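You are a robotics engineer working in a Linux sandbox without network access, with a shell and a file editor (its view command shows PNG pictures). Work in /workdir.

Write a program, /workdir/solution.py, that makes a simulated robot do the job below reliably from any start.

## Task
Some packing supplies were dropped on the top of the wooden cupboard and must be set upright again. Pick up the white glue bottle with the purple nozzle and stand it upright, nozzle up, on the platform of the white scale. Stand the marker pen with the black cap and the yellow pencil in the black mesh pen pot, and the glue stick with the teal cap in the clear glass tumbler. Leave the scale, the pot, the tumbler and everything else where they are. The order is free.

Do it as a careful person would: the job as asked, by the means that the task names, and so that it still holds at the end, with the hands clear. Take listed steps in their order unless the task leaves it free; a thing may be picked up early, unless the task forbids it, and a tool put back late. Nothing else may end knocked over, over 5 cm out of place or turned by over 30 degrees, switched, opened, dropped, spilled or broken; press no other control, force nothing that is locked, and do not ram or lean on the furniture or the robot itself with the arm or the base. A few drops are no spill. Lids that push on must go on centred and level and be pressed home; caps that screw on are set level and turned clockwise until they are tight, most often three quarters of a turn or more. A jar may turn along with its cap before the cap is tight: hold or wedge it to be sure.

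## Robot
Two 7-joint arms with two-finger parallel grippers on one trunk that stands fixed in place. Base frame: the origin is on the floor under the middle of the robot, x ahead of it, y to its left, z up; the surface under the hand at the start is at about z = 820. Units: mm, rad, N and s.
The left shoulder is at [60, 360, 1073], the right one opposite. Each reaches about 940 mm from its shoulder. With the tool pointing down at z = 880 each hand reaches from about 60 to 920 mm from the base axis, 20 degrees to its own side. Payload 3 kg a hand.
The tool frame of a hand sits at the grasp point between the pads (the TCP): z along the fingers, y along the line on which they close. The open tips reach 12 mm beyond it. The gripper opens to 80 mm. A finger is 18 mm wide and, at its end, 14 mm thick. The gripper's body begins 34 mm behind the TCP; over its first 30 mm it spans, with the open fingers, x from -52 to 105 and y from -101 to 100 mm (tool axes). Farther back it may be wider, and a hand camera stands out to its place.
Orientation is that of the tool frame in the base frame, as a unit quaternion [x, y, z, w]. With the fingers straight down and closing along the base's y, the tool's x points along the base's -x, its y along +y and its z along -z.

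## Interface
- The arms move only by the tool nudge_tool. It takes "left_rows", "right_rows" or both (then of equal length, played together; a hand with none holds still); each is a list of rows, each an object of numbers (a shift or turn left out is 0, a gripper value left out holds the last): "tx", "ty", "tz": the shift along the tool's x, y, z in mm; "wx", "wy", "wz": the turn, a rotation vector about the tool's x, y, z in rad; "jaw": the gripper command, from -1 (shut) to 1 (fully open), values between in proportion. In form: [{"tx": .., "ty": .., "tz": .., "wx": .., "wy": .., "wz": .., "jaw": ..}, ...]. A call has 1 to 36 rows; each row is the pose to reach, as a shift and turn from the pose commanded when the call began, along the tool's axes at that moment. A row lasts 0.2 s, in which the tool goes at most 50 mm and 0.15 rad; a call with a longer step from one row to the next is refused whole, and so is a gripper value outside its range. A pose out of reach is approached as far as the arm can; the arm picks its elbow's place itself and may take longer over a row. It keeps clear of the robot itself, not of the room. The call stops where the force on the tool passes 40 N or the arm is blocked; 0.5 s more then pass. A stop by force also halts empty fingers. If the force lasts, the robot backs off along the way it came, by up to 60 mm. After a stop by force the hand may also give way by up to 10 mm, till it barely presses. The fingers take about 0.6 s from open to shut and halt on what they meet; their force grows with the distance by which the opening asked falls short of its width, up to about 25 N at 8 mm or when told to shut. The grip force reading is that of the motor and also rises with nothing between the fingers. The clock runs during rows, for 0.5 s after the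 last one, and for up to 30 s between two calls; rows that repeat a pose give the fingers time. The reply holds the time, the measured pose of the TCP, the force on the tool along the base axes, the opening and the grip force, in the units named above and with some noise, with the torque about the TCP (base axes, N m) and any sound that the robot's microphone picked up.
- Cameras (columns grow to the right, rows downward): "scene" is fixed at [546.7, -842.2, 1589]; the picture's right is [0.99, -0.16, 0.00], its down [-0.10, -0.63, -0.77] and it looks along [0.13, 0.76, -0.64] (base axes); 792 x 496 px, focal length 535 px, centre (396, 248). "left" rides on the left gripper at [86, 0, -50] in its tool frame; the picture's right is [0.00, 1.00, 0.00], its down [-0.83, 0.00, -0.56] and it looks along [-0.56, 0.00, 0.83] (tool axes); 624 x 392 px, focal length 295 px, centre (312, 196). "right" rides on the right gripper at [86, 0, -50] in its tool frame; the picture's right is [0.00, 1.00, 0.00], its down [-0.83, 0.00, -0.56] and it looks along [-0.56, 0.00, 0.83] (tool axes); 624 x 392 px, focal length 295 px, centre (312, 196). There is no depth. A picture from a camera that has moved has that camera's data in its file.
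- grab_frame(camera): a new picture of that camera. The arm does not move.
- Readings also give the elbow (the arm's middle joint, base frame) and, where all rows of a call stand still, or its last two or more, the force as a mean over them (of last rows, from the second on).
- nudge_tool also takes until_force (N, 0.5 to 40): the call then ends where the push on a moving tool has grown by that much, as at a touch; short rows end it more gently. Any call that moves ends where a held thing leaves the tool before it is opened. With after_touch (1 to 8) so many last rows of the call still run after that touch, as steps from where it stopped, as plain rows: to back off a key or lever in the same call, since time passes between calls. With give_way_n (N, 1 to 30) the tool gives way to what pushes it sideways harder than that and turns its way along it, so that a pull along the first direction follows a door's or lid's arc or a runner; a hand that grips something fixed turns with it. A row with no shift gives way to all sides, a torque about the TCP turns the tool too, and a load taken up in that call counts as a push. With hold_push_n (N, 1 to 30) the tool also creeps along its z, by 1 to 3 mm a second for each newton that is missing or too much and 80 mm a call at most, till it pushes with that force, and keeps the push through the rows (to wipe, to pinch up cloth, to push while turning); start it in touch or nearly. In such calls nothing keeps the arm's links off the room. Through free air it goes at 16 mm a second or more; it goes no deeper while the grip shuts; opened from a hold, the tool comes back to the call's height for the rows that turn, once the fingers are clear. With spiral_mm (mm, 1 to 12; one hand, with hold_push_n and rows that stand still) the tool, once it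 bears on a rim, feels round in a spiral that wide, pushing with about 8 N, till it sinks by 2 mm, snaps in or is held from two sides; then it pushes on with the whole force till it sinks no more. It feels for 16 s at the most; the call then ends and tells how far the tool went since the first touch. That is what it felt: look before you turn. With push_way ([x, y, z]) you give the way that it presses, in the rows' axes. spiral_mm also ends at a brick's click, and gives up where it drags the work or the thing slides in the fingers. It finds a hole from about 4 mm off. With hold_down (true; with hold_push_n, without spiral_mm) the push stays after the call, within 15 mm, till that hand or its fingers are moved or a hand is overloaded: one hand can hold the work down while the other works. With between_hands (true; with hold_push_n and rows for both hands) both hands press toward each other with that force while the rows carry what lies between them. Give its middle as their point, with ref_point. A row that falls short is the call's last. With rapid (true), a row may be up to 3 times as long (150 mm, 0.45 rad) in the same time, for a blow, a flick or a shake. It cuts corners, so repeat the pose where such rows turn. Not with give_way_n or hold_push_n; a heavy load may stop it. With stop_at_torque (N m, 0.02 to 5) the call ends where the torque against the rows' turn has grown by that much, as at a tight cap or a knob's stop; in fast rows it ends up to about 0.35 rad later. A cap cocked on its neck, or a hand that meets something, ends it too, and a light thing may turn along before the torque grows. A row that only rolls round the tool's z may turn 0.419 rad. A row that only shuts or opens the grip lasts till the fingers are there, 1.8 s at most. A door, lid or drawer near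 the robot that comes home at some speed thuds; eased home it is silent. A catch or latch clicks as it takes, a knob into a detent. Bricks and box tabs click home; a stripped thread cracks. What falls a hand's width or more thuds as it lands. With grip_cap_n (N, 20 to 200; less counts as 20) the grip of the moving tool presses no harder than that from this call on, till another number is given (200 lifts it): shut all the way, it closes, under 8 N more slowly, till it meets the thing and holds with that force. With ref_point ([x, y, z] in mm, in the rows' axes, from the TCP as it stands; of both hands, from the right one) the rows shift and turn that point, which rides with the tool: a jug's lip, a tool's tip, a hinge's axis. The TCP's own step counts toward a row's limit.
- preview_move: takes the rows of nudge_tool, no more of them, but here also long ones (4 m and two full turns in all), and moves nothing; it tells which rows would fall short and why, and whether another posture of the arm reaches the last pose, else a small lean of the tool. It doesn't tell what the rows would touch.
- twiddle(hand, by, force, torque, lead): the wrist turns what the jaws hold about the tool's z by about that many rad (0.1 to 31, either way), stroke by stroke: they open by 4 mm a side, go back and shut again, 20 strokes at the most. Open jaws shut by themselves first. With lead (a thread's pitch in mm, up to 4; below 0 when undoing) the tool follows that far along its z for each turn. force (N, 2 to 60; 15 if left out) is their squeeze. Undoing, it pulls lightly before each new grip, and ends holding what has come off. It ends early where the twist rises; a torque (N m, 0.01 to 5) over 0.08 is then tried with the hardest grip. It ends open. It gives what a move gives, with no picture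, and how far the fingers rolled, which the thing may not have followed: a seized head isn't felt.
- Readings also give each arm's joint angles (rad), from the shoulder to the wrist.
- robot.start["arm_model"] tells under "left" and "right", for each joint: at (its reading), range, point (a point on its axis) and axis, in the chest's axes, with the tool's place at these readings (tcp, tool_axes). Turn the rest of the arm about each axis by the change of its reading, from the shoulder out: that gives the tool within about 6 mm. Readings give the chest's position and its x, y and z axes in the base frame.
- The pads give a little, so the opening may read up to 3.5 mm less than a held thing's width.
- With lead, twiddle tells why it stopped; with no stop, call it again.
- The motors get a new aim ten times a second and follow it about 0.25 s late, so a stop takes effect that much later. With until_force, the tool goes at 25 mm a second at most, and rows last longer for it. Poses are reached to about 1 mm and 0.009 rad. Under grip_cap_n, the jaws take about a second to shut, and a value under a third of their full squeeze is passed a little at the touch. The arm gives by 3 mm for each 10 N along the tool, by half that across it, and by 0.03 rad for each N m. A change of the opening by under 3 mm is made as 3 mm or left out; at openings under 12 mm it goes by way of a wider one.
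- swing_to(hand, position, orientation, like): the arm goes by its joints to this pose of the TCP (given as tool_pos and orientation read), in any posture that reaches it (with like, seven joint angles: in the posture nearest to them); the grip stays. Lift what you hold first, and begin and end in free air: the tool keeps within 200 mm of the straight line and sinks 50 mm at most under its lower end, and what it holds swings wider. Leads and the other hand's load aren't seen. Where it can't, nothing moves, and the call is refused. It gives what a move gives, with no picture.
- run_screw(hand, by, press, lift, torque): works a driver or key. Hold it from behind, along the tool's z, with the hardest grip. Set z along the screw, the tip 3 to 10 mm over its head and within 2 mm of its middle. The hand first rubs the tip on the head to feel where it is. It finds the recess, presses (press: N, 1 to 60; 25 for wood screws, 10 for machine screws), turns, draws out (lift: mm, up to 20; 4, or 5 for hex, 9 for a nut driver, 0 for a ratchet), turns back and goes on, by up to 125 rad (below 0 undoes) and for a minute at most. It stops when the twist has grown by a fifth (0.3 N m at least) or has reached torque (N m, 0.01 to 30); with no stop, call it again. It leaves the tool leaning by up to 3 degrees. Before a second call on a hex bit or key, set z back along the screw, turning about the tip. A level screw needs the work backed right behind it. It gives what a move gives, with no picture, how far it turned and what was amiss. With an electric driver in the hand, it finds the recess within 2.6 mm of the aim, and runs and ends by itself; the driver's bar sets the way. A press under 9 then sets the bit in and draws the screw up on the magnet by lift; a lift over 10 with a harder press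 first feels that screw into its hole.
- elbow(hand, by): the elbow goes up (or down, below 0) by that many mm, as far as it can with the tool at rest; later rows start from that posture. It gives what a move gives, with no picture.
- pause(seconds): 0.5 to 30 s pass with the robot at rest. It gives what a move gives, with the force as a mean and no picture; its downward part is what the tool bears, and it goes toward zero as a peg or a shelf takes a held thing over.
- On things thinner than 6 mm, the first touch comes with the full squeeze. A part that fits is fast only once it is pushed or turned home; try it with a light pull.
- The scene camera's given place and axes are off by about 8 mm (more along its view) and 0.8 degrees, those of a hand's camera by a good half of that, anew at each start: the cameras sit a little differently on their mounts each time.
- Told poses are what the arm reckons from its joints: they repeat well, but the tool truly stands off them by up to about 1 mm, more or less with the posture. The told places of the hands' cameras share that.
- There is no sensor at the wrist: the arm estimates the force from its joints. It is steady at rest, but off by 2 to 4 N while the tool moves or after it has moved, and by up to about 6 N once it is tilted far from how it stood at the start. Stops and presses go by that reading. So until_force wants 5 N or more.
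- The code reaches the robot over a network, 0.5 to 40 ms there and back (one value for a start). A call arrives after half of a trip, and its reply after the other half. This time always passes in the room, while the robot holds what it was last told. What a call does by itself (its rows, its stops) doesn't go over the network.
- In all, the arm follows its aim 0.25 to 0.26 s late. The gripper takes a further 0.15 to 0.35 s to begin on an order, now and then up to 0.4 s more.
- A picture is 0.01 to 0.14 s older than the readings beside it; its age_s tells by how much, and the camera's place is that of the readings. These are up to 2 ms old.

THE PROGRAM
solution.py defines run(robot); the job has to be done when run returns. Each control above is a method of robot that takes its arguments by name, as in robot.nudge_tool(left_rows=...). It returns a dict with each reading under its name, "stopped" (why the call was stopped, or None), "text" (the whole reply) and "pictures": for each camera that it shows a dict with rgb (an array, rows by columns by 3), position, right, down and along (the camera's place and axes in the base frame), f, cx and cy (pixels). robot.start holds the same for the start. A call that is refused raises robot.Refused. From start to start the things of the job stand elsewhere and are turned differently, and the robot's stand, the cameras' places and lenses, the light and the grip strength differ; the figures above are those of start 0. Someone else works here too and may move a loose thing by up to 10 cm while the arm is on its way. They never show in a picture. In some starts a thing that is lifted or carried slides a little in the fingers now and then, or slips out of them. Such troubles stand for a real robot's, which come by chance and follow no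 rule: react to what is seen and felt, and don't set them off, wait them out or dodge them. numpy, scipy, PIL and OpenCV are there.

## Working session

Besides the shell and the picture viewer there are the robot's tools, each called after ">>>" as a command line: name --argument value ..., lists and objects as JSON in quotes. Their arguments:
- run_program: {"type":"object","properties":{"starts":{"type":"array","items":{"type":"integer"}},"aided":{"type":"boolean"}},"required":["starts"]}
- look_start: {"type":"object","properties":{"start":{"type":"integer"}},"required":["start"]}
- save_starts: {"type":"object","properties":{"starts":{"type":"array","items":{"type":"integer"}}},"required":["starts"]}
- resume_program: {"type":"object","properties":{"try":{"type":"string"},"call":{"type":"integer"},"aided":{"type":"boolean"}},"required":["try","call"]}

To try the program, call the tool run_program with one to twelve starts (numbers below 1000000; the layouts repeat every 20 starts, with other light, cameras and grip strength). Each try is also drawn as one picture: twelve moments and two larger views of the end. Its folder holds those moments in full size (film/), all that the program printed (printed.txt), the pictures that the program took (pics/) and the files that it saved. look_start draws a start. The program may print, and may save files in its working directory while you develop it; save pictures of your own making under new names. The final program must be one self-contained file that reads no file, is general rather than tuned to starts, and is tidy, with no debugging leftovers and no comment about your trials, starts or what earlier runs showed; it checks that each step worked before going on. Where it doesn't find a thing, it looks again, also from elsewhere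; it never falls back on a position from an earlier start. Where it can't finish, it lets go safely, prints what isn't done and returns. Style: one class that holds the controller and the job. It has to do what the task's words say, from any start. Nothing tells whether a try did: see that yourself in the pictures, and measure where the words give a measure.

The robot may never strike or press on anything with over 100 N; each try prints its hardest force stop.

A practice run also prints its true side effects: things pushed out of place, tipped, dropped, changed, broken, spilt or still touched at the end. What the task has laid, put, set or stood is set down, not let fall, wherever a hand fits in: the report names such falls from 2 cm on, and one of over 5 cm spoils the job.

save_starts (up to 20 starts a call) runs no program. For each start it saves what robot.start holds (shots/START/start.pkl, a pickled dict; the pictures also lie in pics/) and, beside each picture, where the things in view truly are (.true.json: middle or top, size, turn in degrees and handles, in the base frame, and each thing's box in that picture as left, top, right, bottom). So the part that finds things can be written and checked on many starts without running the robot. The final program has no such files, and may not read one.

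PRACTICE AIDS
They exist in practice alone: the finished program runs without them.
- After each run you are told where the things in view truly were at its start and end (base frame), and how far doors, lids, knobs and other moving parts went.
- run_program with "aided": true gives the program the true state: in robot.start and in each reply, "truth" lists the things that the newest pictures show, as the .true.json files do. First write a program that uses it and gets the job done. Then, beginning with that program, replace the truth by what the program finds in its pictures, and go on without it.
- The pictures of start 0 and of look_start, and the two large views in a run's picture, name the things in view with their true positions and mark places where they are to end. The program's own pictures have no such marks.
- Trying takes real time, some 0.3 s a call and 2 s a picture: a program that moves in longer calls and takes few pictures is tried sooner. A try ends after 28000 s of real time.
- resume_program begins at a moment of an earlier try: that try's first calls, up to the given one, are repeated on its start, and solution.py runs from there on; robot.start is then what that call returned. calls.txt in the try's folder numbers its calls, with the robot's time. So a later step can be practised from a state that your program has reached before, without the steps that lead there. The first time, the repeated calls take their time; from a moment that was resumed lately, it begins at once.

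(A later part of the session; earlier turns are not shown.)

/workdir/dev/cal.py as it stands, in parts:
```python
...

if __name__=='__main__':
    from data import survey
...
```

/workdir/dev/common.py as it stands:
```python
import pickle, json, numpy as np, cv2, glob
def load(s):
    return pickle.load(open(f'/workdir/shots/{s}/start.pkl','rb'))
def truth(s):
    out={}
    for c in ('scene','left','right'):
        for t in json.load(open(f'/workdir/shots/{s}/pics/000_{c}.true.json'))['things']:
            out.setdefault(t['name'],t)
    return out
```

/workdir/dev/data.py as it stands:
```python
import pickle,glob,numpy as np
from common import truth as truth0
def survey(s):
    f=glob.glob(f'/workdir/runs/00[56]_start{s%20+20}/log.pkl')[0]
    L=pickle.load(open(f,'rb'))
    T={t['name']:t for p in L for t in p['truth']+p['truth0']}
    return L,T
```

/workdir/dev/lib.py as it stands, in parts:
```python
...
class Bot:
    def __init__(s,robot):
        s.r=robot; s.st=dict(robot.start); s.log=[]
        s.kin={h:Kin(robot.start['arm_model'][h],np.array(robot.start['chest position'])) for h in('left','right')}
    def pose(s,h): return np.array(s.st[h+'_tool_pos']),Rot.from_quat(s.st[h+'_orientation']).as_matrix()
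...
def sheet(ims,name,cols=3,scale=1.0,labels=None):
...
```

```bash
cd /workdir/dev
cat > vis.py <<'E'
import itertools
import math

import cv2
import numpy as np
from scipy import ndimage
from scipy.spatial.transform import Rotation

HANDS = ("left", "right")
UP = np.array([0.0, 0.0, 1.0])


def unit(v):
    v = np.asarray(v, float)
    return v / (np.linalg.norm(v, axis=-1, keepdims=True) + 1e-12)


def turn(rotvec):
    return Rotation.from_rotvec(rotvec).as_matrix()


class View:
    """One picture of a hand camera, with the pose from which it was taken."""

    def __init__(self, picture, hand, opening=80.0):
        self.hand, self.rgb, self.f = hand, picture["rgb"], picture["f"]
        self.mid = np.array([picture["cx"], picture["cy"]]) - 0.5
        axes = np.stack([picture["right"], picture["down"], picture["along"]], 1)
        self.told = np.array(picture["position"], float), Rotation.from_matrix(axes).as_matrix()
        self.correct(np.zeros(6))
        self.clear = np.ones(self.rgb.shape[:2], np.uint8)
        for sg in (-1,1):
            cv2.fillConvexPoly(self.clear,np.int32([[312+sg*x,y] for x,y in ((85,270),(195,270),(330,380),(330,400),(85,400))]),0)

    def correct(self, error):
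        place, axes = self.told
        self.place, self.axes = place + axes @ error[:3], axes @ turn(error[3:])

    def project(self, points):
        local = (points - self.place) @ self.axes
        return self.mid + self.f * local[..., :2] / np.maximum(local[..., 2:], 1e-3)

    def rays(self, pixels):
        return np.concatenate([(pixels - self.mid) / self.f, np.ones(pixels.shape[:-1] + (1,))], -1) @ self.axes.T

    def on_level(self, pixels, z):
        rays = self.rays(pixels)
        return self.place + rays * ((z - self.place[2]) / rays[..., 2])[..., None]

    def sample(self, image, points, how=cv2.INTER_LINEAR):
        at = self.project(points).astype(np.float32)
        return cv2.remap(image, at[..., 0], at[..., 1], how)


def level_grid(z, step, x=(480, 1130), y=(-900, 1000)):
    gx, gy = np.meshgrid(np.arange(*x, step), np.arange(*y, step), indexing="ij")
    return np.stack([gx, gy, np.full(gx.shape, z)], -1)


def match_top(views, z, reach, step=1.25, half=13):
    """Pairs of pixels in two views that show the same spot of the top."""
    grid = level_grid(z, step)
    maps = []
    for view in views:
        grey = view.sample(np.log(view.rgb.mean(2, dtype=np.float32) + 12), grid, cv2.INTER_CUBIC)
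        steep = np.linalg.norm(grid[..., :2] - view.place[:2], axis=-1) < 1.3 * (view.place[2] - z)
        valid = view.sample(view.clear, grid, cv2.INTER_NEAREST) & steep
        valid = cv2.erode(valid, np.ones((2 * half + 9,) * 2, np.uint8), borderValue=0)
        maps.append((cv2.GaussianBlur(grey, (0, 0), 1) - cv2.GaussianBlur(grey, (0, 0), 4), valid))
    which, pixels, wide = [], [], half + reach
    for i, (grain, valid) in enumerate(maps):
        spots = cv2.goodFeaturesToTrack(grain, 70, 1e-4, 18, mask=valid, blockSize=half)
        for c, r in [] if spots is None else spots[:, 0].astype(int):
            if min(r, c, grain.shape[0] - r - 1, grain.shape[1] - c - 1) < wide:
                continue
            patch = grain[r - half:r + half + 1, c - half:c + half + 1]
            for j, (other, shown) in enumerate(maps):
                if j == i or not shown[r, c]:
                    continue
                fit = cv2.matchTemplate(other[r - wide:r + wide + 1, c - wide:c + wide + 1], patch, cv2.TM_CCOEFF_NORMED)
                _, best, _, (u, v) = cv2.minMaxLoc(fit)
                if best > 0.7 and 0 < u < 2 * reach and 0 < v < 2 * reach:
                    shift = [v + summit(*fit[v - 1:v + 2, u]) - reach, u + summit(*fit[v, u - 1:u + 2]) - reach, 0]
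                    which.append((i, j))
                    pixels.append((views[i].project(grid[r, c]), views[j].project(grid[r, c] + step * np.array(shift))))
    return np.array(which, int).reshape(-1, 2), np.array(pixels).reshape(-1, 2, 2)


def summit(before, peak, after):
    return 0.5 * (before - after) / (before - 2 * peak + after - 1e-9)


def calibrate(views, z):
    """Finds how each camera sits on its mount, and the height of the top, by making the views agree."""
    count = len(views)
    spread = np.r_[([4.0] * 3 + [0.008] * 3) * 2, ([0.6] * 3 + [0.002] * 3) * count, 10.0]
    mix = np.zeros((count, 7, len(spread)))
    for i, view in enumerate(views):
        for start in (6 * HANDS.index(view.hand), 12 + 6 * i):
            mix[i, :6, start:start + 6] = np.eye(6)
        mix[i, 6, -1] = 1
    state, steps = np.zeros(len(spread)), np.diag([0.1] * 3 + [1e-4] * 3 + [0.1])

    def land(errors):
        out = np.zeros(which.shape + (2,))
        for i, (view, error) in enumerate(zip(views, errors)):
            view.correct(error[:6])
            out[which == i] = view.on_level(pixels[which == i], z + error[6])[:, :2]
        return out

    for reach, scales in ((14, (6, 4, 3, 2, 1.5, 1, 1)), (4, (1.5, 1, 0.8, 0.8))):
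        which, pixels = match_top(views, z + state[-1], reach)
        for scale in scales:
            spots = land(mix @ state)
            slopes = np.stack([(land(mix @ state + d) - spots) / d.sum() for d in steps], -1) @ mix[which]
            gap = spots[:, 0] - spots[:, 1]
            weight = 1 / (1 + (gap ** 2).sum(1) / scale ** 2)
            lhs = ((slopes[:, 0] - slopes[:, 1]) * weight[:, None, None]).reshape(-1, len(spread)) * spread
            rhs = lhs.T @ (gap * weight[:, None]).ravel() + state / spread
            state = state - spread * np.linalg.solve(lhs.T @ lhs + np.eye(len(spread)), rhs)
        land(mix @ state)
    return dict(zip(HANDS, state[:12].reshape(2, 6))), z + state[-1]
E
cat >> data.py <<'E'
import os
def views(s,mod=None):
    if mod is None: import vis as mod
    L,T=survey(s); V=[mod.View(p,p['cam']) for p in L]
    f=f'/workdir/dev/cache_{s}.pkl'
    if not os.path.exists(f):
        m,z=mod.calibrate(V,820.); pickle.dump((m,z,[(v.place,v.axes) for v in V]),open(f,'wb'))
    m,z,P=pickle.load(open(f,'rb'))
    for v,p in zip(V,P): v.place,v.axes=p
    return V,T,z,m
E
time python3 -c "
from data import *
np.set_printoptions(precision=1,suppress=True,linewidth=220)
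print(np.array([views(s)[2] for s in range(20)]))
"
cat > meas.py <<'E'
from data import *
from lib import *
import cv2
def rect(v,c,a,L,W,k=5,b=None):
    a=unit(a); n=v.place-c; b=unit(np.cross(n,a)) if b is None else b
    u,w=np.meshgrid(np.arange(-L,L,1/k),np.arange(-W,W,1/k))
    im=v.sample(v.rgb,c+u[...,None]*a+w[...,None]*b,cv2.INTER_CUBIC)
    for t in range(-L//10*10,L,10):
        x=(t+L)*k; cv2.line(im,(x,0),(x,12),(0,255,255),1); cv2.line(im,(x,W*k-3),(x,W*k+3),(0,255,255),1)
        if t%20==0: cv2.putText(im,str(t),(x+2,22),0,.4,(255,255,0))
    for t in range(-W//10*10,W,10):
        for x in range(0,2*L*k,50): cv2.line(im,(x-2,(t+W)*k),(x+2,(t+W)*k),(0,255,255),1)
    return im
def best(V,c,a,side=None):
    def cost(v):
        d=v.place-c; e=np.array([c+a*90,c-a*90]); uv=v.project(e).astype(int)
        ok=all(0<=u<624 and 0<=w<392 and v.clear[w,u] for u,w in uv)
        return np.linalg.norm(d)*(1+2*abs(unit(d)@a)+(0 if side is None else 2*(1-abs(unit(d)@side))))+1e4*(not ok)
    return min(V,key=cost)
if __name__=='__main__':
    out=[]
    for s,n in((18,'craft glue bottle'),(2,'craft glue bottle'),(18,'marker pen'),(17,'marker pen'),(18,'pencil'),(15,'pencil'),(18,'glue stick'),(2,'glue stick'),(12,'craft glue bottle'),(11,'craft glue bottle')):
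        V,T,z,m=views(s); t=T[n]; c=np.array(t['centre']); y=np.radians(t['yaw'])
        a=np.array([np.cos(y),np.sin(y),0])
        if 'bottle' in n:
            k=np.radians(t['tilt']); a=np.array([-np.sin(y)*np.sin(k),np.cos(y)*np.sin(k),np.cos(k)]) if s!=2 else np.array([np.sin(y),-np.cos(y),0])
        if 'stick' in n: a=np.array([0,0,1.])
        out.append(rect(best(V,c,a,np.array([0,0,1.]) if t['tilt']==90 else None),c,a,95,35 if 'bottle' in n else 20,4))
    cv2.imwrite('../view/a.png',np.vstack([np.hstack(out[i:i+2]) for i in range(0,len(out),2)])[...,::-1])
E
python3 meas.py
```

```text
[820.7 820.9 821.5 820.4 820.6 819.9 819.9 820.5 820.6 820.6 819.7 820.9 821.2 820.1 821.2 820.5 821.3 821.5 821.2 819.7]
real	2m44.267s
user	2m55.187s
sys	0m3.871s
```

View /workdir/view/a.png

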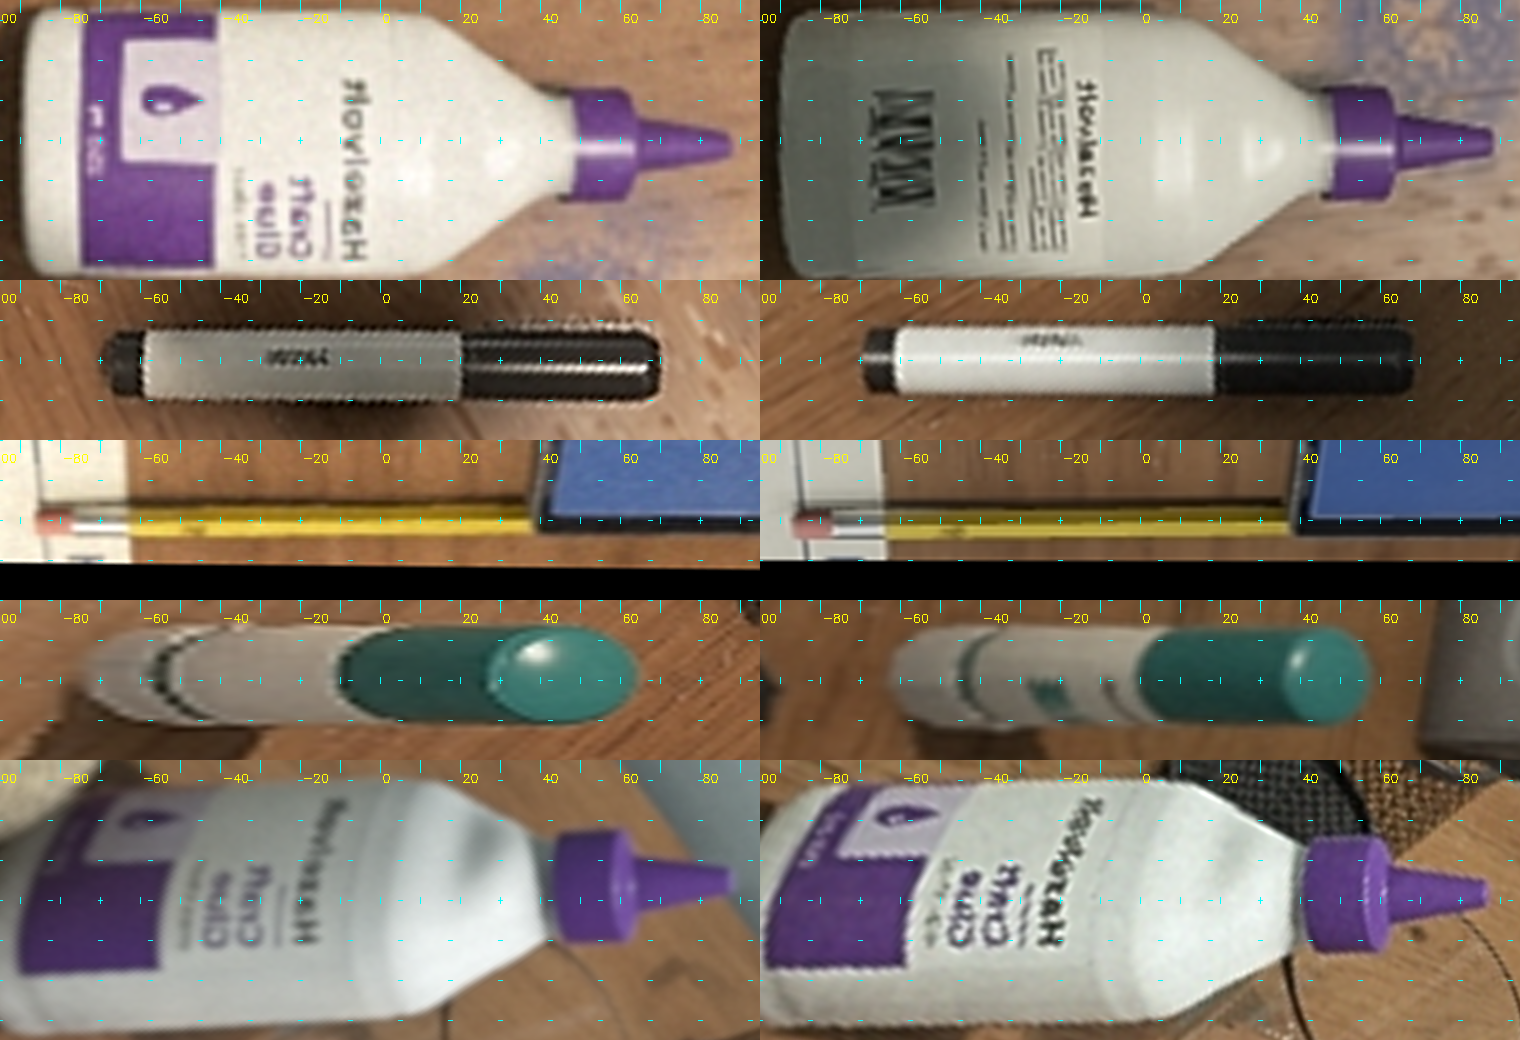

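```bash
cd /workdir/dev; cat >> data.py <<'E'
def true_pose(t):
    """centre, axis (toward cap/nozzle/point)"""
    c=np.array(t['centre'],float); y=np.radians(t['yaw']); k=np.radians(t['tilt']); n=t['name']
    if 'bottle' in n:
        a=np.array([-np.sin(y)*np.sin(k),np.cos(y)*np.sin(k),np.cos(k)])
        if a[1]<0: a[:2]*=-1
    elif 'stick' in n: a=np.array([0,0,1.])
    else: a=np.array([np.cos(y),np.sin(y),0])
    return c,a
E
cat > col.py <<'E'
from data import *
from lib import *
import cv2,vis
D={}
for s in range(20):
    V,T,z,m=views(s); o=np.array(T['kitchen scale']['centre'])-[696,250,829]
    def at(n,t): c,a=true_pose(T[n]); return c+a*t
    P=dict(purple=at('craft glue bottle',55),nozzle=at('craft glue bottle',72),bwhite=at('craft glue bottle',22),teal=at('glue stick',33),swhite=at('glue stick',-15),black=at('marker pen',45),mwhite=at('marker pen',0),yellow=at('pencil',-20),
      sponge=o+[920,220,852],blue=o+[790,-70,834],stamp=o+[776,50,885],twine=o+[719,-524,865],wall=o+[1000,100,930],scale=o+[720,250,838],card=o+[600,-100,821],wood=o+[700,110,820],wood2=o+[900,80,820],wood3=o+[600,-450,820],stain=o+[663,-283,820])
    W={}
    for h in ('left','right'):
        g=vis.level_grid(z,10,(660,960),(-500,650)); px=[]
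        for v in V:
            if v.hand==h:
                px.append(v.sample(v.rgb,g)[v.sample(v.clear,g,0)>0])
        l=np.log(np.concatenate(px)+8.); c=np.stack([l[:,0]-l[:,1],l[:,2]-l[:,1]],1); k=c[:,0]-c[:,1]>.3
        W[h]=np.median(c[k],0); D.setdefault('ref',[]).append([*W[h],np.median(l[k,1])])
    for v in V:
        im=np.log(cv2.GaussianBlur(v.rgb.astype(np.float32),(0,0),.7)+8); c=np.stack([im[...,0]-im[...,1],im[...,2]-im[...,1]],-1)-W[v.hand]
        k=(np.linalg.norm(c,axis=-1)<.1)&(v.clear>0); lum=np.median(im[k,1]) if k.any() else 4.4
        for n,p in P.items():
            u,w=np.round(v.project(p)).astype(int)
            if 0<=u<624 and 0<=w<392 and v.clear[w,u] and np.linalg.norm(p-v.place)<520: D.setdefault(n,[]).append([*c[w,u],im[w,u,1]-lum])
np.set_printoptions(precision=2,suppress=True,linewidth=220)
for n,d in D.items(): print(n.ljust(8),len(d),*np.percentile(d,[3,20,50,80,97],axis=0).T)
E
python3 col.py
```

```text
ref      40 [0.24 0.27 0.29 0.32 0.34] [-0.42 -0.38 -0.35 -0.32 -0.3 ] [4.42 4.51 4.62 4.69 4.77]
black    104 [-0.35 -0.31 -0.29 -0.28 -0.26] [0.31 0.32 0.34 0.35 0.36] [-1.09 -0.88 -0.63 -0.39  0.32]
yellow   75 [-0.23 -0.17 -0.15 -0.14 -0.11] [-0.76 -0.7  -0.6  -0.49 -0.34] [0.15 0.42 0.54 0.65 0.72]
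blue     134 [-0.69 -0.67 -0.58 -0.55 -0.53] [0.72 0.74 0.76 0.81 0.82] [-0.07 -0.01  0.03  0.07  0.11]
stamp    148 [-0.15 -0.13 -0.11 -0.09 -0.07] [0.   0.05 0.09 0.12 0.15] [0.19 0.49 0.56 0.62 0.7 ]
scale    134 [-0.34 -0.31 -0.3  -0.29 -0.29] [0.3  0.31 0.32 0.33 0.34] [0.02 0.71 0.8  0.85 0.93]
card     119 [-0.33 -0.28 -0.27 -0.27 -0.26] [0.25 0.26 0.27 0.29 0.35] [0.56 0.81 0.86 0.9  0.97]
wood     132 [-0.19 -0.    0.01  0.02  0.03] [-0.02 -0.    0.02  0.06  0.27] [-0.19  0.02  0.05  0.12  0.5 ]
purple   147 [-0.26 -0.16 -0.05  0.05  0.13] [0.36 0.59 0.78 0.95 1.04] [-0.91 -0.54 -0.1   0.27  0.63]
nozzle   146 [-0.16 -0.07  0.02  0.08  0.15] [0.62 0.75 0.91 0.96 1.05] [-0.82 -0.49 -0.24 -0.09  0.19]
bwhite   153 [-0.34 -0.3  -0.29 -0.28 -0.26] [0.3  0.31 0.32 0.33 0.39] [-0.09  0.65  0.81  0.86  0.92]
wood3    120 [-0.07 -0.04 -0.02  0.    0.02] [-0.04 -0.02  0.02  0.07  0.13] [-0.63 -0.29  0.    0.12  0.2 ]
stain    127 [-0.28 -0.19 -0.11 -0.08 -0.05] [0.27 0.32 0.36 0.41 0.49] [-0.89 -0.64  0.    0.14  0.41]
mwhite   112 [-0.34 -0.32 -0.3  -0.29 -0.28] [0.3  0.31 0.33 0.34 0.35] [0.12 0.3  0.74 0.86 0.94]
teal     99 [-1.05 -0.97 -0.91 -0.8  -0.61] [0.32 0.33 0.34 0.35 0.36] [-0.32 -0.09  0.04  0.33  0.55]
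swhite   91 [-0.87 -0.57 -0.29 -0.26 -0.25] [0.25 0.28 0.29 0.31 0.35] [-0.36 -0.    0.47  0.56  0.67]
twine    128 [-0.23 -0.21 -0.19 -0.19 -0.18] [0.11 0.13 0.13 0.14 0.15] [-0.05  0.42  0.52  0.59  0.64]
sponge   53 [-0.8  -0.78 -0.77 -0.73 -0.72] [-0.04 -0.03 -0.02  0.    0.02] [-0.13 -0.04 -0.    0.04  0.08]
wall     47 [-0.37 -0.36 -0.36 -0.35 -0.35] [0.31 0.32 0.33 0.33 0.34] [0.23 0.26 0.35 0.4  0.45]
wood2    53 [-0.04 -0.02  0.02  0.03  0.03] [-0.01 -0.    0.01  0.07  0.09] [-0.25 -0.18  0.11  0.14  0.17]
```

```bash
cd /workdir/dev; cat > m2.py <<'E'
from data import *
from lib import *
import cv2,vis
out=[]
for s,n,h in((9,'tumbler',92),(14,'tumbler',92),(12,'tumbler',92),(6,'pen pot',98)):
    V,T,z,m=views(s); c=T[n]['centre']
    g=vis.level_grid(820+h,.5,(c[0]-55,c[0]+55),(c[1]-55,c[1]+55)); k=0
    for v in V:
        if v.hand=='right' and v.sample(v.clear,g,0).mean()>.8 and k<7:
            im=v.sample(v.rgb,g,cv2.INTER_CUBIC)
            for t in range(0,360,30): cv2.circle(im,(int(110+80*np.cos(np.radians(t))),int(110+80*np.sin(np.radians(t)))),1,(0,255,0),-1)
            out.append(im);k+=1
    out+=[im*0]*(7-k)
sheet(out,'a',7)
E
python3 m2.py
```

```text
(no output)
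```

View /workdir/view/a.png

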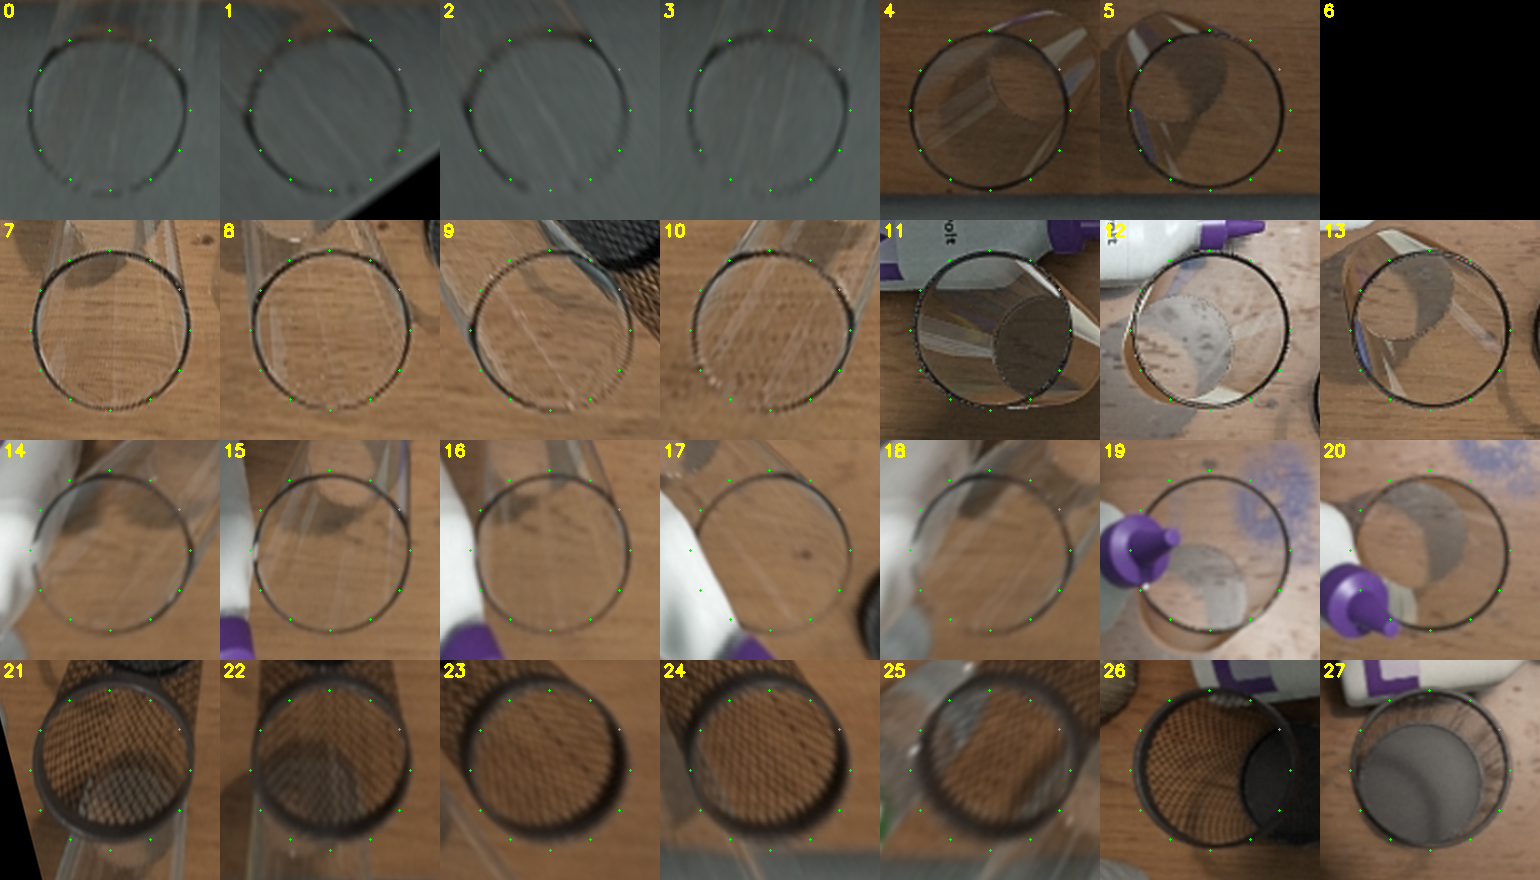

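```bash
cd /workdir/dev
cat > p1_vision.py <<'E'
import heapq
import math
from types import SimpleNamespace as Record

import cv2
import numpy as np
from scipy import ndimage
from scipy.spatial.transform import Rotation

HANDS = ("left", "right")
UP = np.array([0.0, 0.0, 1.0])
WHITE, BLACK, PURPLE, TEAL, YELLOW, WOOD, PLAIN, LIGHT, RED, BLUE = range(10)
WOOD_TINT = np.array([0.29, -0.32])
ROOM_X, ROOM_Y = (440, 1160), (-920, 1000)

# Outlines from foot to head: place along the axis, half width, half thickness, colour from there on.
OUTLINES = {
    "glue stick": [(-48.5, 12, 12, WHITE), (10, 12, 12, TEAL), (48.5, 12, 12, TEAL)],
    "glue bottle": [(-87.5, 30, 18, WHITE), (-83, 33, 21, WHITE), (8, 33, 21, WHITE), (41, 11.5, 11.5, WHITE),
                    (47, 11.5, 11.5, PURPLE), (47.5, 14, 14, PURPLE), (62, 14, 14, PURPLE),
                    (64, 6.5, 6.5, PURPLE), (87.5, 3, 3, PURPLE)],
    "marker": [(-67.5, 8, 8, BLACK), (-60, 8.7, 8.7, WHITE), (19, 9, 9, BLACK), (67.5, 9, 9, BLACK)],
    "pencil": [(-86, 0.6, 0.6, PLAIN), (-67, 3.8, 3.8, YELLOW), (63, 3.8, 3.8, PLAIN), (86, 3.5, 3.5, PLAIN)],
}
CUPS = {"pen pot": Record(radius=38.5, wall=2.0, height=97.0, floor=3.0),
        "tumbler": Record(radius=38.7, wall=1.5, height=92.0, floor=8.0)}
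SCALE = Record(half=np.array([110.0, 85.0]), height=18.0, pan_shift=18.0, pan_half=70.0)


# ---------------------------------------------------------------- geometry

def unit(v):
    v = np.asarray(v, float)
    return v / (np.linalg.norm(v, axis=-1, keepdims=True) + 1e-12)


def length(v):
    return np.linalg.norm(v, axis=-1)


def turn(rotvec):
    return Rotation.from_rotvec(rotvec).as_matrix()


def heading(azimuth, tilt=90.0):
    """Unit vectors that lean from the vertical by tilt toward azimuth (degrees)."""
    a, t = np.broadcast_arrays(np.radians(azimuth), np.radians(tilt))
    return np.stack([np.sin(t) * np.cos(a), np.sin(t) * np.sin(a), np.cos(t)], -1)


def frame(place, z, x):
    """4x4 poses at place whose z axis is z and whose x axis is as near to x as can be."""
    place, z, x = np.broadcast_arrays(place, unit(z), x)
    x = unit(x - z * (x * z).sum(-1, keepdims=True))
    pose = np.zeros(z.shape[:-1] + (4, 4))
    pose[..., :3, :], pose[..., 3, 3] = np.stack([x, np.cross(z, x), z, place], -1), 1
    return pose


def shifted(pose, shift):
    pose = pose + np.zeros(np.shape(shift)[:-1] + (4, 4))
    pose[..., :3, 3] += shift
    return pose


def moved(pose, points):
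    return points @ np.swapaxes(pose[..., :3, :3], -1, -2) + pose[..., None, :3, 3]


def tilt_of(axis):
    return np.degrees(np.arccos(np.clip(axis[..., 2], -1, 1)))


def combinations(*choices):
    return [a.ravel() for a in np.meshgrid(*choices, indexing="ij")]


def ramp(value, low, high):
    return np.clip((value - low) / (high - low), 0, 1)


def make_shape(outline):
    """A surface mesh, rings by angles, of a thing with this outline."""
    rows = np.array(outline, float)
    rings = [rows[0] * (1, 0.3, 0.3, 1), rows[0] * (1, 0.9, 0.9, 1)]
    for a, b in zip(rows, rows[1:]):
        count = math.ceil((b[0] - a[0]) / 6)
        rings += [np.r_[a[:3] + (b[:3] - a[:3]) * k / count, a[3]] for k in range(count)]
    rings = np.array(rings + [rows[-1], rows[-1] * (1, 0.9, 0.9, 1), rows[-1] * (1, 0.3, 0.3, 1)])
    angle = np.linspace(0, 2 * np.pi, 32, endpoint=False)
    points = np.stack(np.broadcast_arrays(rings[:, 1:2] * np.cos(angle), rings[:, 2:3] * np.sin(angle), rings[:, :1]), -1)
    along = unit(np.diff(points, axis=0))
    along = np.concatenate([along[:1], along[1:] + along[:-1], along[-1:]])
    normals = unit(np.cross(np.roll(points, -1, 1) - np.roll(points, 1, 1), along))
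    return Record(rows=rows, points=points, normals=normals, colours=rings[:, 3].astype(int),
                  half=rows[-1, 0], round=np.allclose(rows[:, 1], rows[:, 2]))


SHAPES = {name: make_shape(outline) for name, outline in OUTLINES.items()}


def half_width(shape, along, side=1):
    return np.interp(along, shape.rows[:, 0], shape.rows[:, side])


def lowest(shape, pose):
    """Height of the lowest point of a shape at these poses."""
    up, rows = pose[..., 2, None, :], shape.rows
    return (up[..., 3] + up[..., 2] * rows[:, 0] - np.hypot(up[..., 0] * rows[:, 1], up[..., 1] * rows[:, 2])).min(-1)


def resting(shape, pose, z):
    return shifted(pose, (z - lowest(shape, pose))[..., None] * UP)


# ---------------------------------------------------------------- pictures

def make_view(picture, hand):
    axes = Rotation.from_matrix(np.stack([picture["right"], picture["down"], picture["along"]], 1)).as_matrix()
    view = Record(hand=hand, f=picture["f"], mid=np.array([picture["cx"], picture["cy"]]) - 0.5,
                  told=(np.array(picture["position"], float), axes),
                  clear=np.ones(picture["rgb"].shape[:2], np.uint8),
                  log=np.log(cv2.GaussianBlur(picture["rgb"].astype(np.float32), (0, 0), 0.6) + 8))
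    correct(view, np.zeros(6))
    return view


def correct(view, error):
    place, axes = view.told
    view.place, view.axes = place + axes @ error[:3], axes @ turn(error[3:])


def project(view, points):
    local = (points - view.place) @ view.axes
    return view.mid + view.f * local[..., :2] / np.maximum(local[..., 2:], 1e-3)


def rays(view, pixels):
    return np.concatenate([(pixels - view.mid) / view.f, np.ones(pixels.shape[:-1] + (1,))], -1) @ view.axes.T


def on_level(view, pixels, z):
    way = rays(view, pixels)
    return view.place + way * ((z - view.place[2]) / np.minimum(way[..., 2], -1e-6))[..., None]


def read(image, pixels, how=cv2.INTER_LINEAR):
    return cv2.remap(image, np.clip(pixels, -9, 9999).astype(np.float32), None, how)


def shown(view, pixels):
    return read(view.clear, pixels, cv2.INTER_NEAREST) > 0


def outline_mask(view, solids, grow=0):
    """The pixels that these convex solids, each given by points, cover in a view."""
    mask = np.zeros(view.clear.shape, np.uint8)
    for points in solids:
        points = points[(points - view.place) @ view.axes[:, 2] > 10]
        if len(points) > 2:
            cv2.fillConvexPoly(mask, cv2.convexHull(np.rint(project(view, points)).astype(np.int32)), 1)
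    return cv2.dilate(mask, np.ones((2 * grow + 1,) * 2, np.uint8)) > 0


def level_grid(z, step, x=ROOM_X, y=ROOM_Y):
    gx, gy = np.meshgrid(np.arange(*x, step), np.arange(*y, step), indexing="ij")
    return np.stack([gx, gy, np.full(gx.shape, z)], -1)


def tint(log):
    return log[..., [0, 2]] - log[..., [1]]


def colour_cast(views, z):
    """A camera's colour cast, from how it shows the wood."""
    grid = level_grid(z, 8, (650, 950), (-500, 500))
    tints = np.concatenate([tint(read(v.log, project(v, grid))[shown(v, project(v, grid))]) for v in views])
    return np.median(tints[tints[:, 0] - tints[:, 1] > 0.3], 0) - WOOD_TINT


def nearby_mean(value, weight):
    """At each pixel the weighted mean of value nearby, from farther off where there is no weight nearby."""
    small = [cv2.resize(a, None, fx=0.25, fy=0.25, interpolation=cv2.INTER_AREA) for a in (value * weight, weight)]
    total, mass = 1e-6 * value.mean(), 1e-6
    for blur, share in ((2.5, 1), (8, 0.05), (30, 0.002)):
        total = total + share * cv2.GaussianBlur(small[0], (0, 0), blur)
        mass = mass + share * cv2.GaussianBlur(small[1], (0, 0), blur)
    return cv2.resize(total / mass, value.shape[::-1])


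def classify(view, cast):
    """Gives a view its tones: how well each pixel fits each colour class, then its light and its tint."""
    light, (red, blue) = view.log[..., 1], np.moveaxis(tint(view.log) - cast.astype(np.float32), -1, 0)
    wood = ramp(np.hypot(red - 0.27, blue + 0.3), 0.3, 0.12)
    grey = ramp(np.hypot(red + 0.01, blue), 0.3, 0.12)
    over = light - nearby_mean(light, wood * view.clear)
    view.tones = np.stack([
        grey * ramp(over, -0.05, 0.3), grey * ramp(over, 0.1, -0.25),
        ramp(blue, 0.12, 0.35) * ramp(red, 0, 0.12), ramp(red, -0.17, -0.4) * ramp(np.abs(blue), 0.25, 0.12),
        ramp(blue + 0.5 * red, -0.3, -0.6) * ramp(red, -0.15, -0.02), wood, np.zeros_like(wood), light, red, blue], -1)


# ---------------------------------------------------------------- camera calibration

def summit(before, peak, after):
    return 0.5 * (before - after) / np.minimum(before - 2 * peak + after, -1e-9)


def match_top(views, z, reach, step=1.25, half=13):
    """Pairs of pixels in two views that show the same spot of the top."""
    grid, maps = level_grid(z, step), []
    for view in views:
        at = project(view, grid)
        light = read(view.log.mean(2), at, cv2.INTER_CUBIC)
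        valid = shown(view, at) & (length(grid[..., :2] - view.place[:2]) < 1.3 * (view.place[2] - z))
        valid = cv2.erode(valid.astype(np.uint8), np.ones((2 * half + 9,) * 2, np.uint8), borderValue=0)
        maps.append((cv2.GaussianBlur(light, (0, 0), 0.8) - cv2.GaussianBlur(light, (0, 0), 4), valid))
    which, pixels, wide = [], [], half + reach
    for i, (grain, valid) in enumerate(maps):
        spots = cv2.goodFeaturesToTrack(grain, 70, 1e-4, 18, mask=valid, blockSize=half)
        for c, r in [] if spots is None else spots[:, 0].astype(int):
            if min(r, c, grain.shape[0] - r - 1, grain.shape[1] - c - 1) < wide:
                continue
            patch = grain[r - half:r + half + 1, c - half:c + half + 1]
            for j, (other, there) in enumerate(maps):
                if j == i or not there[r, c]:
                    continue
                window = other[r - wide:r + wide + 1, c - wide:c + wide + 1]
                fit = cv2.matchTemplate(window, patch, cv2.TM_CCOEFF_NORMED)
                _, best, _, (u, v) = cv2.minMaxLoc(fit)
                if best > 0.7 and 0 < u < 2 * reach and 0 < v < 2 * reach:
                    shift = np.array([v + summit(*fit[v - 1:v + 2, u]), u + summit(*fit[v, u - 1:u + 2]), reach]) - reach
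                    which.append((i, j))
                    pixels.append((project(views[i], grid[r, c]), project(views[j], grid[r, c] + step * shift)))
    return np.array(which, int).reshape(-1, 2), np.array(pixels).reshape(-1, 2, 2)


def calibrate(views, z):
    """How each camera sits on its mount and how high the top is, found by making the views agree."""
    spread = np.r_[([4.0] * 3 + [0.008] * 3) * 2, ([0.6] * 3 + [0.002] * 3) * len(views), 10.0]
    mix = np.zeros((len(views), 7, len(spread)))
    mix[:, 6, -1] = 1
    for i, view in enumerate(views):
        for start in (6 * HANDS.index(view.hand), 12 + 6 * i):
            mix[i, :6, start:start + 6] = np.eye(6)
    state, probes = np.zeros(len(spread)), np.diag([0.1] * 3 + [1e-4] * 3 + [0.1])

    def land(errors):
        spots = np.zeros(which.shape + (2,))
        for i, (view, error) in enumerate(zip(views, errors)):
            correct(view, error[:6])
            spots[which == i] = on_level(view, pixels[which == i], z + error[6])[:, :2]
        return spots

    for reach, scales in ((14, (6, 4, 3, 2, 1.5, 1, 1)), (4, (1.5, 1, 0.8, 0.8))):
        which, pixels = match_top(views, z + state[-1], reach)
        for scale in scales:
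            spots = land(mix @ state)
            slopes = np.stack([(land(mix @ state + d) - spots) / d.sum() for d in probes], -1) @ mix[which]
            gap = spots[:, 0] - spots[:, 1]
            weight = 1 / (1 + (gap ** 2).sum(1) / scale ** 2)
            lhs = ((slopes[:, 0] - slopes[:, 1]) * weight[:, None, None]).reshape(-1, len(spread)) * spread
            rhs = lhs.T @ (gap * weight[:, None]).ravel() + state / spread
            state = state - spread * np.linalg.solve(lhs.T @ lhs + np.eye(len(spread)), rhs)
        land(mix @ state)
    return dict(zip(HANDS, state[:12].reshape(2, 6))), z + state[-1]


# ---------------------------------------------------------------- finding things

def level_map(views, images, grid):
    """The mean of one image per view over a level grid; near views count more."""
    total, mass = 0, 1e-3
    for view, image in zip(views, images):
        at = project(view, grid)
        weight = (shown(view, at) * np.minimum(300 / length(grid - view.place), 1) ** 3).astype(np.float32)
        total, mass = total + read(image, at).reshape(weight.shape + (-1,)) * weight[..., None], mass + weight
    return total / (mass[..., None] + 0.02)


def slid(image, cells):
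    """The image as read that many cells (rows, columns) farther on."""
    return cv2.warpAffine(image, np.float32([[1, 0, cells[1]], [0, 1, cells[0]]]), image.shape[1::-1],
                          flags=cv2.INTER_LINEAR | cv2.WARP_INVERSE_MAP)


def peaks(score, count, apart):
    score, found = score.copy(), []
    for _ in range(count):
        r, c = np.unravel_index(score.argmax(), score.shape)
        found.append((r, c))
        score[max(r - apart, 0):r + apart + 1, max(c - apart, 0):c + apart + 1] = -9
    return found


def search(shape, views, z, x, y, step=3.0):
    """The likeliest poses of a shape that lies, leans or stands on the top, by its colours."""
    colours = [c for c in np.unique(shape.colours) if c != PLAIN]
    images, levels = [np.ascontiguousarray(v.tones[..., colours]) for v in views], {}
    grid = level_grid(z, step, x, y)

    def tone(colour, point):
        height = round((point[2] - z) / 12) * 12 if point[2] - z > 25 else round((point[2] - z) / 4) * 4
        if height not in levels:
            levels[height] = cv2.split(level_map(views, images, grid + height * UP))
        return slid(levels[height][colours.index(colour)], point[:2] / step)

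    along = np.linspace(4 - shape.half, shape.half - 4, 12)
    colour = shape.rows[np.searchsorted(shape.rows[:, 0], along) - 1, 3].astype(int)
    aims = [(0, 0)] + [(a, t) for t in (15, 30, 45, 65) for a in range(0, 360, 20)]
    aims += [(a, 90) for a in range(0, 360, 5)] + [(0, 180)]
    poses = [resting(shape, frame(np.zeros(3), heading(a, t), heading(a + 90)), z) for a, t in aims]
    best, which = np.full(grid.shape[:2], -9.0), np.zeros(grid.shape[:2], int)
    for k, pose in enumerate(poses):
        score = 1.0
        for c in colours:
            contrast = 0
            for s in along[colour == c]:
                point, side = pose[:3, 3] + s * pose[:3, 2], (half_width(shape, s) + 7) * pose[:3, 0]
                contrast = contrast + tone(c, point) - 0.4 * (tone(c, point + side) + tone(c, point - side))
            score = score * np.maximum(contrast / (colour == c).sum(), 0.02)
        which[score > best] = k
        best = np.maximum(best, score)
    return [shifted(poses[which[r, c]], grid[r, c] * (1, 1, 0)) for r, c in peaks(best, 5, 4)]


def edge_points(shape, pose, view):
    """Points of a shape's contour and colour borders in a view, their outward ways, the colours in and outside."""
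    points, normals = shape.points, shape.normals
    facing = (normals * unit((view.place - pose[:3, 3]) @ pose[:3, :3] - points)).sum(-1)
    colours = np.broadcast_to(shape.colours[:, None], facing.shape)
    found = []
    for axis in (0, 1):
        after = np.roll(facing, -1, axis)
        cut = facing * after < 0
        cut[-1] &= axis == 1
        share = (facing[cut] / (facing[cut] - after[cut]))[:, None]
        spot, way = (a[cut] + share * (np.roll(a, -1, axis)[cut] - a[cut]) for a in (points, normals))
        found.append((spot, way, colours[cut], np.full(len(spot), PLAIN)))
    for ring in np.flatnonzero(np.diff(shape.colours)) + 1:
        spot = points[ring][facing[ring] > 0.3]
        found.append((spot, np.tile(UP, (len(spot), 1)), np.full(len(spot), shape.colours[ring - 1]),
                      np.full(len(spot), shape.colours[ring])))
    spot, way, inside, outside = (np.concatenate(part) for part in zip(*found))
    return moved(pose, spot), way @ pose[:3, :3].T, inside, outside


def find_edges(shape, pose, view, reach):
    """For each edge point in a view: how far off (mm) the picture has that edge, how clearly, and how clearly here."""
    spot, way, inside, outside = edge_points(shape, pose, view)
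    at, sight = project(view, spot), unit(spot - view.place)
    keep = shown(view, at[None])[0] & (length(np.cross(way, sight)) > 0.3)
    if keep.sum() < 4:
        return None
    spot, way, inside, outside, at, sight = (a[keep] for a in (spot, way, inside, outside, at, sight))
    way = unit(way - sight * (way * sight).sum(1, keepdims=True))
    across = project(view, spot + way) - at
    zoom = length(across)
    wide = int(np.clip(reach * np.median(zoom), 2, 40))
    steps = np.arange(-wide - 3, wide + 4)
    line = at[:, None] + steps[:, None] * unit(across)[:, None]
    tones, there, each = read(view.tones, line), shown(view, line), np.arange(len(spot))
    step = (tones[:, :-6] + tones[:, 1:-5] + tones[:, 2:-4] - tones[:, 4:-2] - tones[:, 5:-1] - tones[:, 6:]) / 3
    plain = np.tanh(length(step[..., LIGHT:] / (0.5, 0.35, 0.35)))
    classed = (step[each, :, inside] - step[each, :, outside]) / np.where(outside == PLAIN, 1, 2)[:, None]
    clarity = (0.6 * classed + 0.4 * plain) * there[:, :-6] * there[:, 6:]
    k = (clarity * (1 - 0.3 * (steps[3:-3] / wide) ** 2))[:, 1:-1].argmax(1) + 1
    off = k - wide + np.clip(summit(clarity[each, k - 1], clarity[each, k], clarity[each, k + 1]), -0.5, 0.5)
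    here = clarity[:, wide - 1:wide + 2].max(1)
    return spot, way, off / zoom, np.maximum(clarity[each, k], 0), zoom, here, inside


def fit(shape, pose, views, freedom, reaches=(9, 7, 5, 4, 3, 3)):
    """Fits a shape's edges to the views. Each row of freedom is a likely error: a shift and a turn about its middle.

    Gives the pose, how well it fits (0 to 1) and how many edge points were in view."""
    state, pose = np.zeros(len(freedom)), pose.copy()
    for reach in reaches:
        edges = [e for e in (find_edges(shape, pose, view, reach) for view in views) if e]
        if not edges:
            return pose, 0.0, 0
        spot, way, off, clarity, zoom, here, colour = (np.concatenate(part) for part in zip(*edges))
        slope = np.hstack([way, np.cross(spot - pose[:3, 3], way)]) @ freedom.T
        change = np.zeros(len(freedom))
        for scale in (reach, reach / 2, reach / 3):
            weight = (clarity * np.minimum(zoom, 1.5) / (1 + ((off - slope @ change) / scale) ** 2)) ** 2
            lhs = slope.T @ (slope * weight[:, None]) + np.eye(len(freedom))
            change = np.linalg.solve(lhs, slope.T @ (off * weight) - state)
        state, twist = state + change, change @ freedom
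        pose[:3, 3] += twist[:3]
        pose[:3, :3] = turn(twist[3:]) @ pose[:3, :3]
    each = [np.average(here[colour == c], weights=zoom[colour == c]) for c in np.unique(colour) if c != PLAIN]
    return pose, float(np.sqrt(max(min(each), 0) * max(each))) if each else 0.0, len(spot)


def loose(shift=10.0, angle=0.2):
    return np.diag([shift] * 3 + [angle] * 3)


def settle(shape, pose, views, z):
    """Fits a shape that may lie or stand flat at height z, or be in any other pose."""
    pose, quality, count = fit(shape, pose, views, loose())
    tilt = tilt_of(pose[:3, 2])
    if min(tilt, abs(tilt - 90), 180 - tilt) < 7 and abs(lowest(shape, pose) - z) < 7:
        lying = 45 < tilt < 135
        axis = pose[:3, 2] * ((1, 1, 0) if lying else UP)
        flat = frame(pose[:3, 3], axis, np.cross(UP, axis) if lying else pose[:3, 0] + 1e-6)
        again = fit(shape, resting(shape, flat, z), views, loose()[[0, 1, 5]], (4, 3, 3))
        if again[1] > quality - 0.06:
            return again
    return pose, quality, count


def rim_scores(views, cup, z, x, y, step=1.25):
    """Over a grid of middles: how much of the thin dark ring of a cup's rim shows there."""
    grid = level_grid(z + cup.height - 0.7, step, (x[0] - 50, x[1] + 50), (y[0] - 50, y[1] + 50))
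    ways = heading(np.arange(0, 180, 22.5))[:, :2]
    total, mass = np.zeros((len(ways),) + grid.shape[:2], np.float32), np.zeros(grid.shape[:2], np.float32)
    for view in views:
        at = project(view, grid)
        weight = cv2.erode(shown(view, at).astype(np.uint8), np.ones((9, 9), np.uint8))
        weight = (weight * np.minimum(300 / length(grid - view.place), 1) ** 3).astype(np.float32)
        light = read(view.log[..., 1], at, cv2.INTER_CUBIC)
        for ridge, way in zip(total, ways * (2 + cup.wall) / step):
            ridge += weight * np.clip((np.minimum(slid(light, way), slid(light, -way)) - light) / 0.2, 0, 1)
        mass += weight
    total, score = total / (mass + 0.02), 0
    for k, way in enumerate(heading(np.arange(0, 360, 7.5))[:, :2] / step):
        ridge = total[round(k / 3) % len(ways)]
        score = score + slid(ridge, way * cup.radius) - slid(ridge, way * (cup.radius + 8))
    return grid, score / 48


def find_cups(views, z, x, y):
    """The places of the pen pot (a rim over a dark floor) and of the tumbler (a rim over none), with their scores."""
    found = {}
    for name, cup in CUPS.items():
        grid, score = rim_scores(views, cup, z, x, y)
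        dark = level_map(views, [v.tones[..., BLACK].copy() for v in views], grid * (1, 1, 0) + (z + 3) * UP)
        dark = ramp(cv2.blur(dark[..., 0], (37, 37)), 0.15, 0.4)
        r, c = peaks(score * (0.1 + dark if name == "pen pot" else 1 - dark), 1, 1)[0]
        found[name] = Record(place=np.r_[grid[r, c, :2], z], score=score[r, c], dark=dark[r, c])
    return found
E
cat > data.py <<'E'
import pickle,glob,os,numpy as np,cv2
from scipy.spatial.transform import Rotation as Rot
NAMES={'glue stick':'glue stick','glue bottle':'craft glue bottle','marker':'marker pen','pencil':'pencil'}
def survey(s):
    f=glob.glob(f'/workdir/runs/00[56]_start{s%20+20}/log.pkl')[0]
    L=pickle.load(open(f,'rb'))
    T={t['name']:t for p in L for t in p['truth']+p['truth0']}
    return L,T
def views(s,M):
    L,T=survey(s); V=[M.make_view(p,p['cam']) for p in L]
    m,z,P=pickle.load(open(f'/workdir/dev/cache_{s}.pkl','rb'))
    for v,p,l in zip(V,P,L):
        v.place,v.axes=p; v.rgb=l['rgb']; v.st=l['st']
        for sg in (-1,1): cv2.fillConvexPoly(v.clear,np.int32([[312+sg*x,y] for x,y in ((85,270),(195,270),(330,380),(330,400),(85,400))]),0)
    for h in M.HANDS:
        mine=[v for v in V if v.hand==h]; c=M.colour_cast(mine,z)
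        for v in mine: M.classify(v,c)
    return V,T,z,m
def true_pose(t):
    """centre, axis (toward cap/nozzle/eraser)"""
    c=np.array(t['centre'],float); y=np.radians(t['yaw']); k=np.radians(t['tilt']); n=t['name']
    if 'bottle' in n:
        a=np.array([-np.sin(y)*np.sin(k),np.cos(y)*np.sin(k),np.cos(k)])
        if a[1]<0: a[:2]*=-1
    elif 'stick' in n: a=np.array([0,0,1.])
    else: a=np.array([np.cos(y),np.sin(y),0])*(-1 if n=='pencil' else 1)
    return c,a
E
cat > t1.py <<'E'
import sys,time,p1_vision as M
from data import *
np.set_printoptions(precision=1,suppress=True,linewidth=220)
for s in map(int,sys.argv[2:]):
    V,T,z,m=views(s,M); V=V[:int(sys.argv[1])]; o=np.array(T['kitchen scale']['centre'])-[696,250,829]
    x,y=(536+o[0],990+o[0]),(-580+o[1],880+o[1]); line=f'{s:2d} '; t=time.time()
    for n,sh in M.SHAPES.items():
        R=sorted((M.settle(sh,p,V,z) for p in M.search(sh,V,z,x,y)),key=lambda r:-r[1]); p,q,k=R[0]
        c,a=true_pose(T[NAMES[n]]); far=[r[1] for r in R if np.linalg.norm(r[0][:3,3]-c)>40]
        line+=f"| {p[:3,3]-c} {np.degrees(np.arccos(np.clip(a@p[:3,2],-1,1))):.1f}d q{q:.2f}/{max(far+[0]):.2f} "
    t1=time.time()
    for n,c in M.find_cups(V,z,x,y).items(): line+=f"| {c.place[:2]-T[n]['centre'][:2]} {c.score:.2f} {c.dark:.1f}"
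    print(line,f'{t1-t:.0f}+{time.time()-t1:.0f}s',flush=True)
E
python3 t1.py 12 0 6 11 14
```

```text
 0 | [-0.9 -1.4  1.2] 0.0d q0.93/0.37 | [-0.1 -1.   0.7] 0.6d q0.85/0.00 | [-1.1 -2.   0.7] 1.0d q0.78/0.30 | [ 2.4 -0.5  0.5] 0.5d q0.89/0.00 | [-4.8  0. ] 0.48 1.0| [0.8 0.5] 0.51 0.0 16+6s
 6 | [-1.8  1.1  0.4] 0.0d q0.93/0.37 | [-2.2  0.2 -0.1] 0.1d q0.85/0.00 | [-1.6  0.9 -0.1] 1.0d q0.86/0.00 | [ 5.1  0.7 -0.3] 179.2d q0.78/0.00 | [-6.   0.8] 0.45 1.0| [-3.2  0.8] 0.42 0.1 19+5s
11 | [-0.2 -1.6  1.4] 0.0d q0.89/0.37 | [-0.4 -1.4  0.9] 1.0d q0.85/0.00 | [ 1.4 -1.3  0.9] 0.0d q0.78/0.00 | [ 1.9 -0.9  0.7] 0.2d q0.87/0.00 | [-5.8 -1.5] 0.55 1.0| [-1.8 -2. ] 0.54 0.0 17+4s
14 | [-1.1  1.   1.7] 0.0d q0.70/0.00 | [-0.7  0.5  1.2] 0.4d q0.87/0.00 | [-0.2  0.6  1.2] 0.4d q0.85/0.52 | [6.3 1.4 1. ] 179.5d q0.79/0.00 | [-5.2  0.8] 0.52 1.0| [-0.5  1. ] 0.72 0.0 15+5s
```

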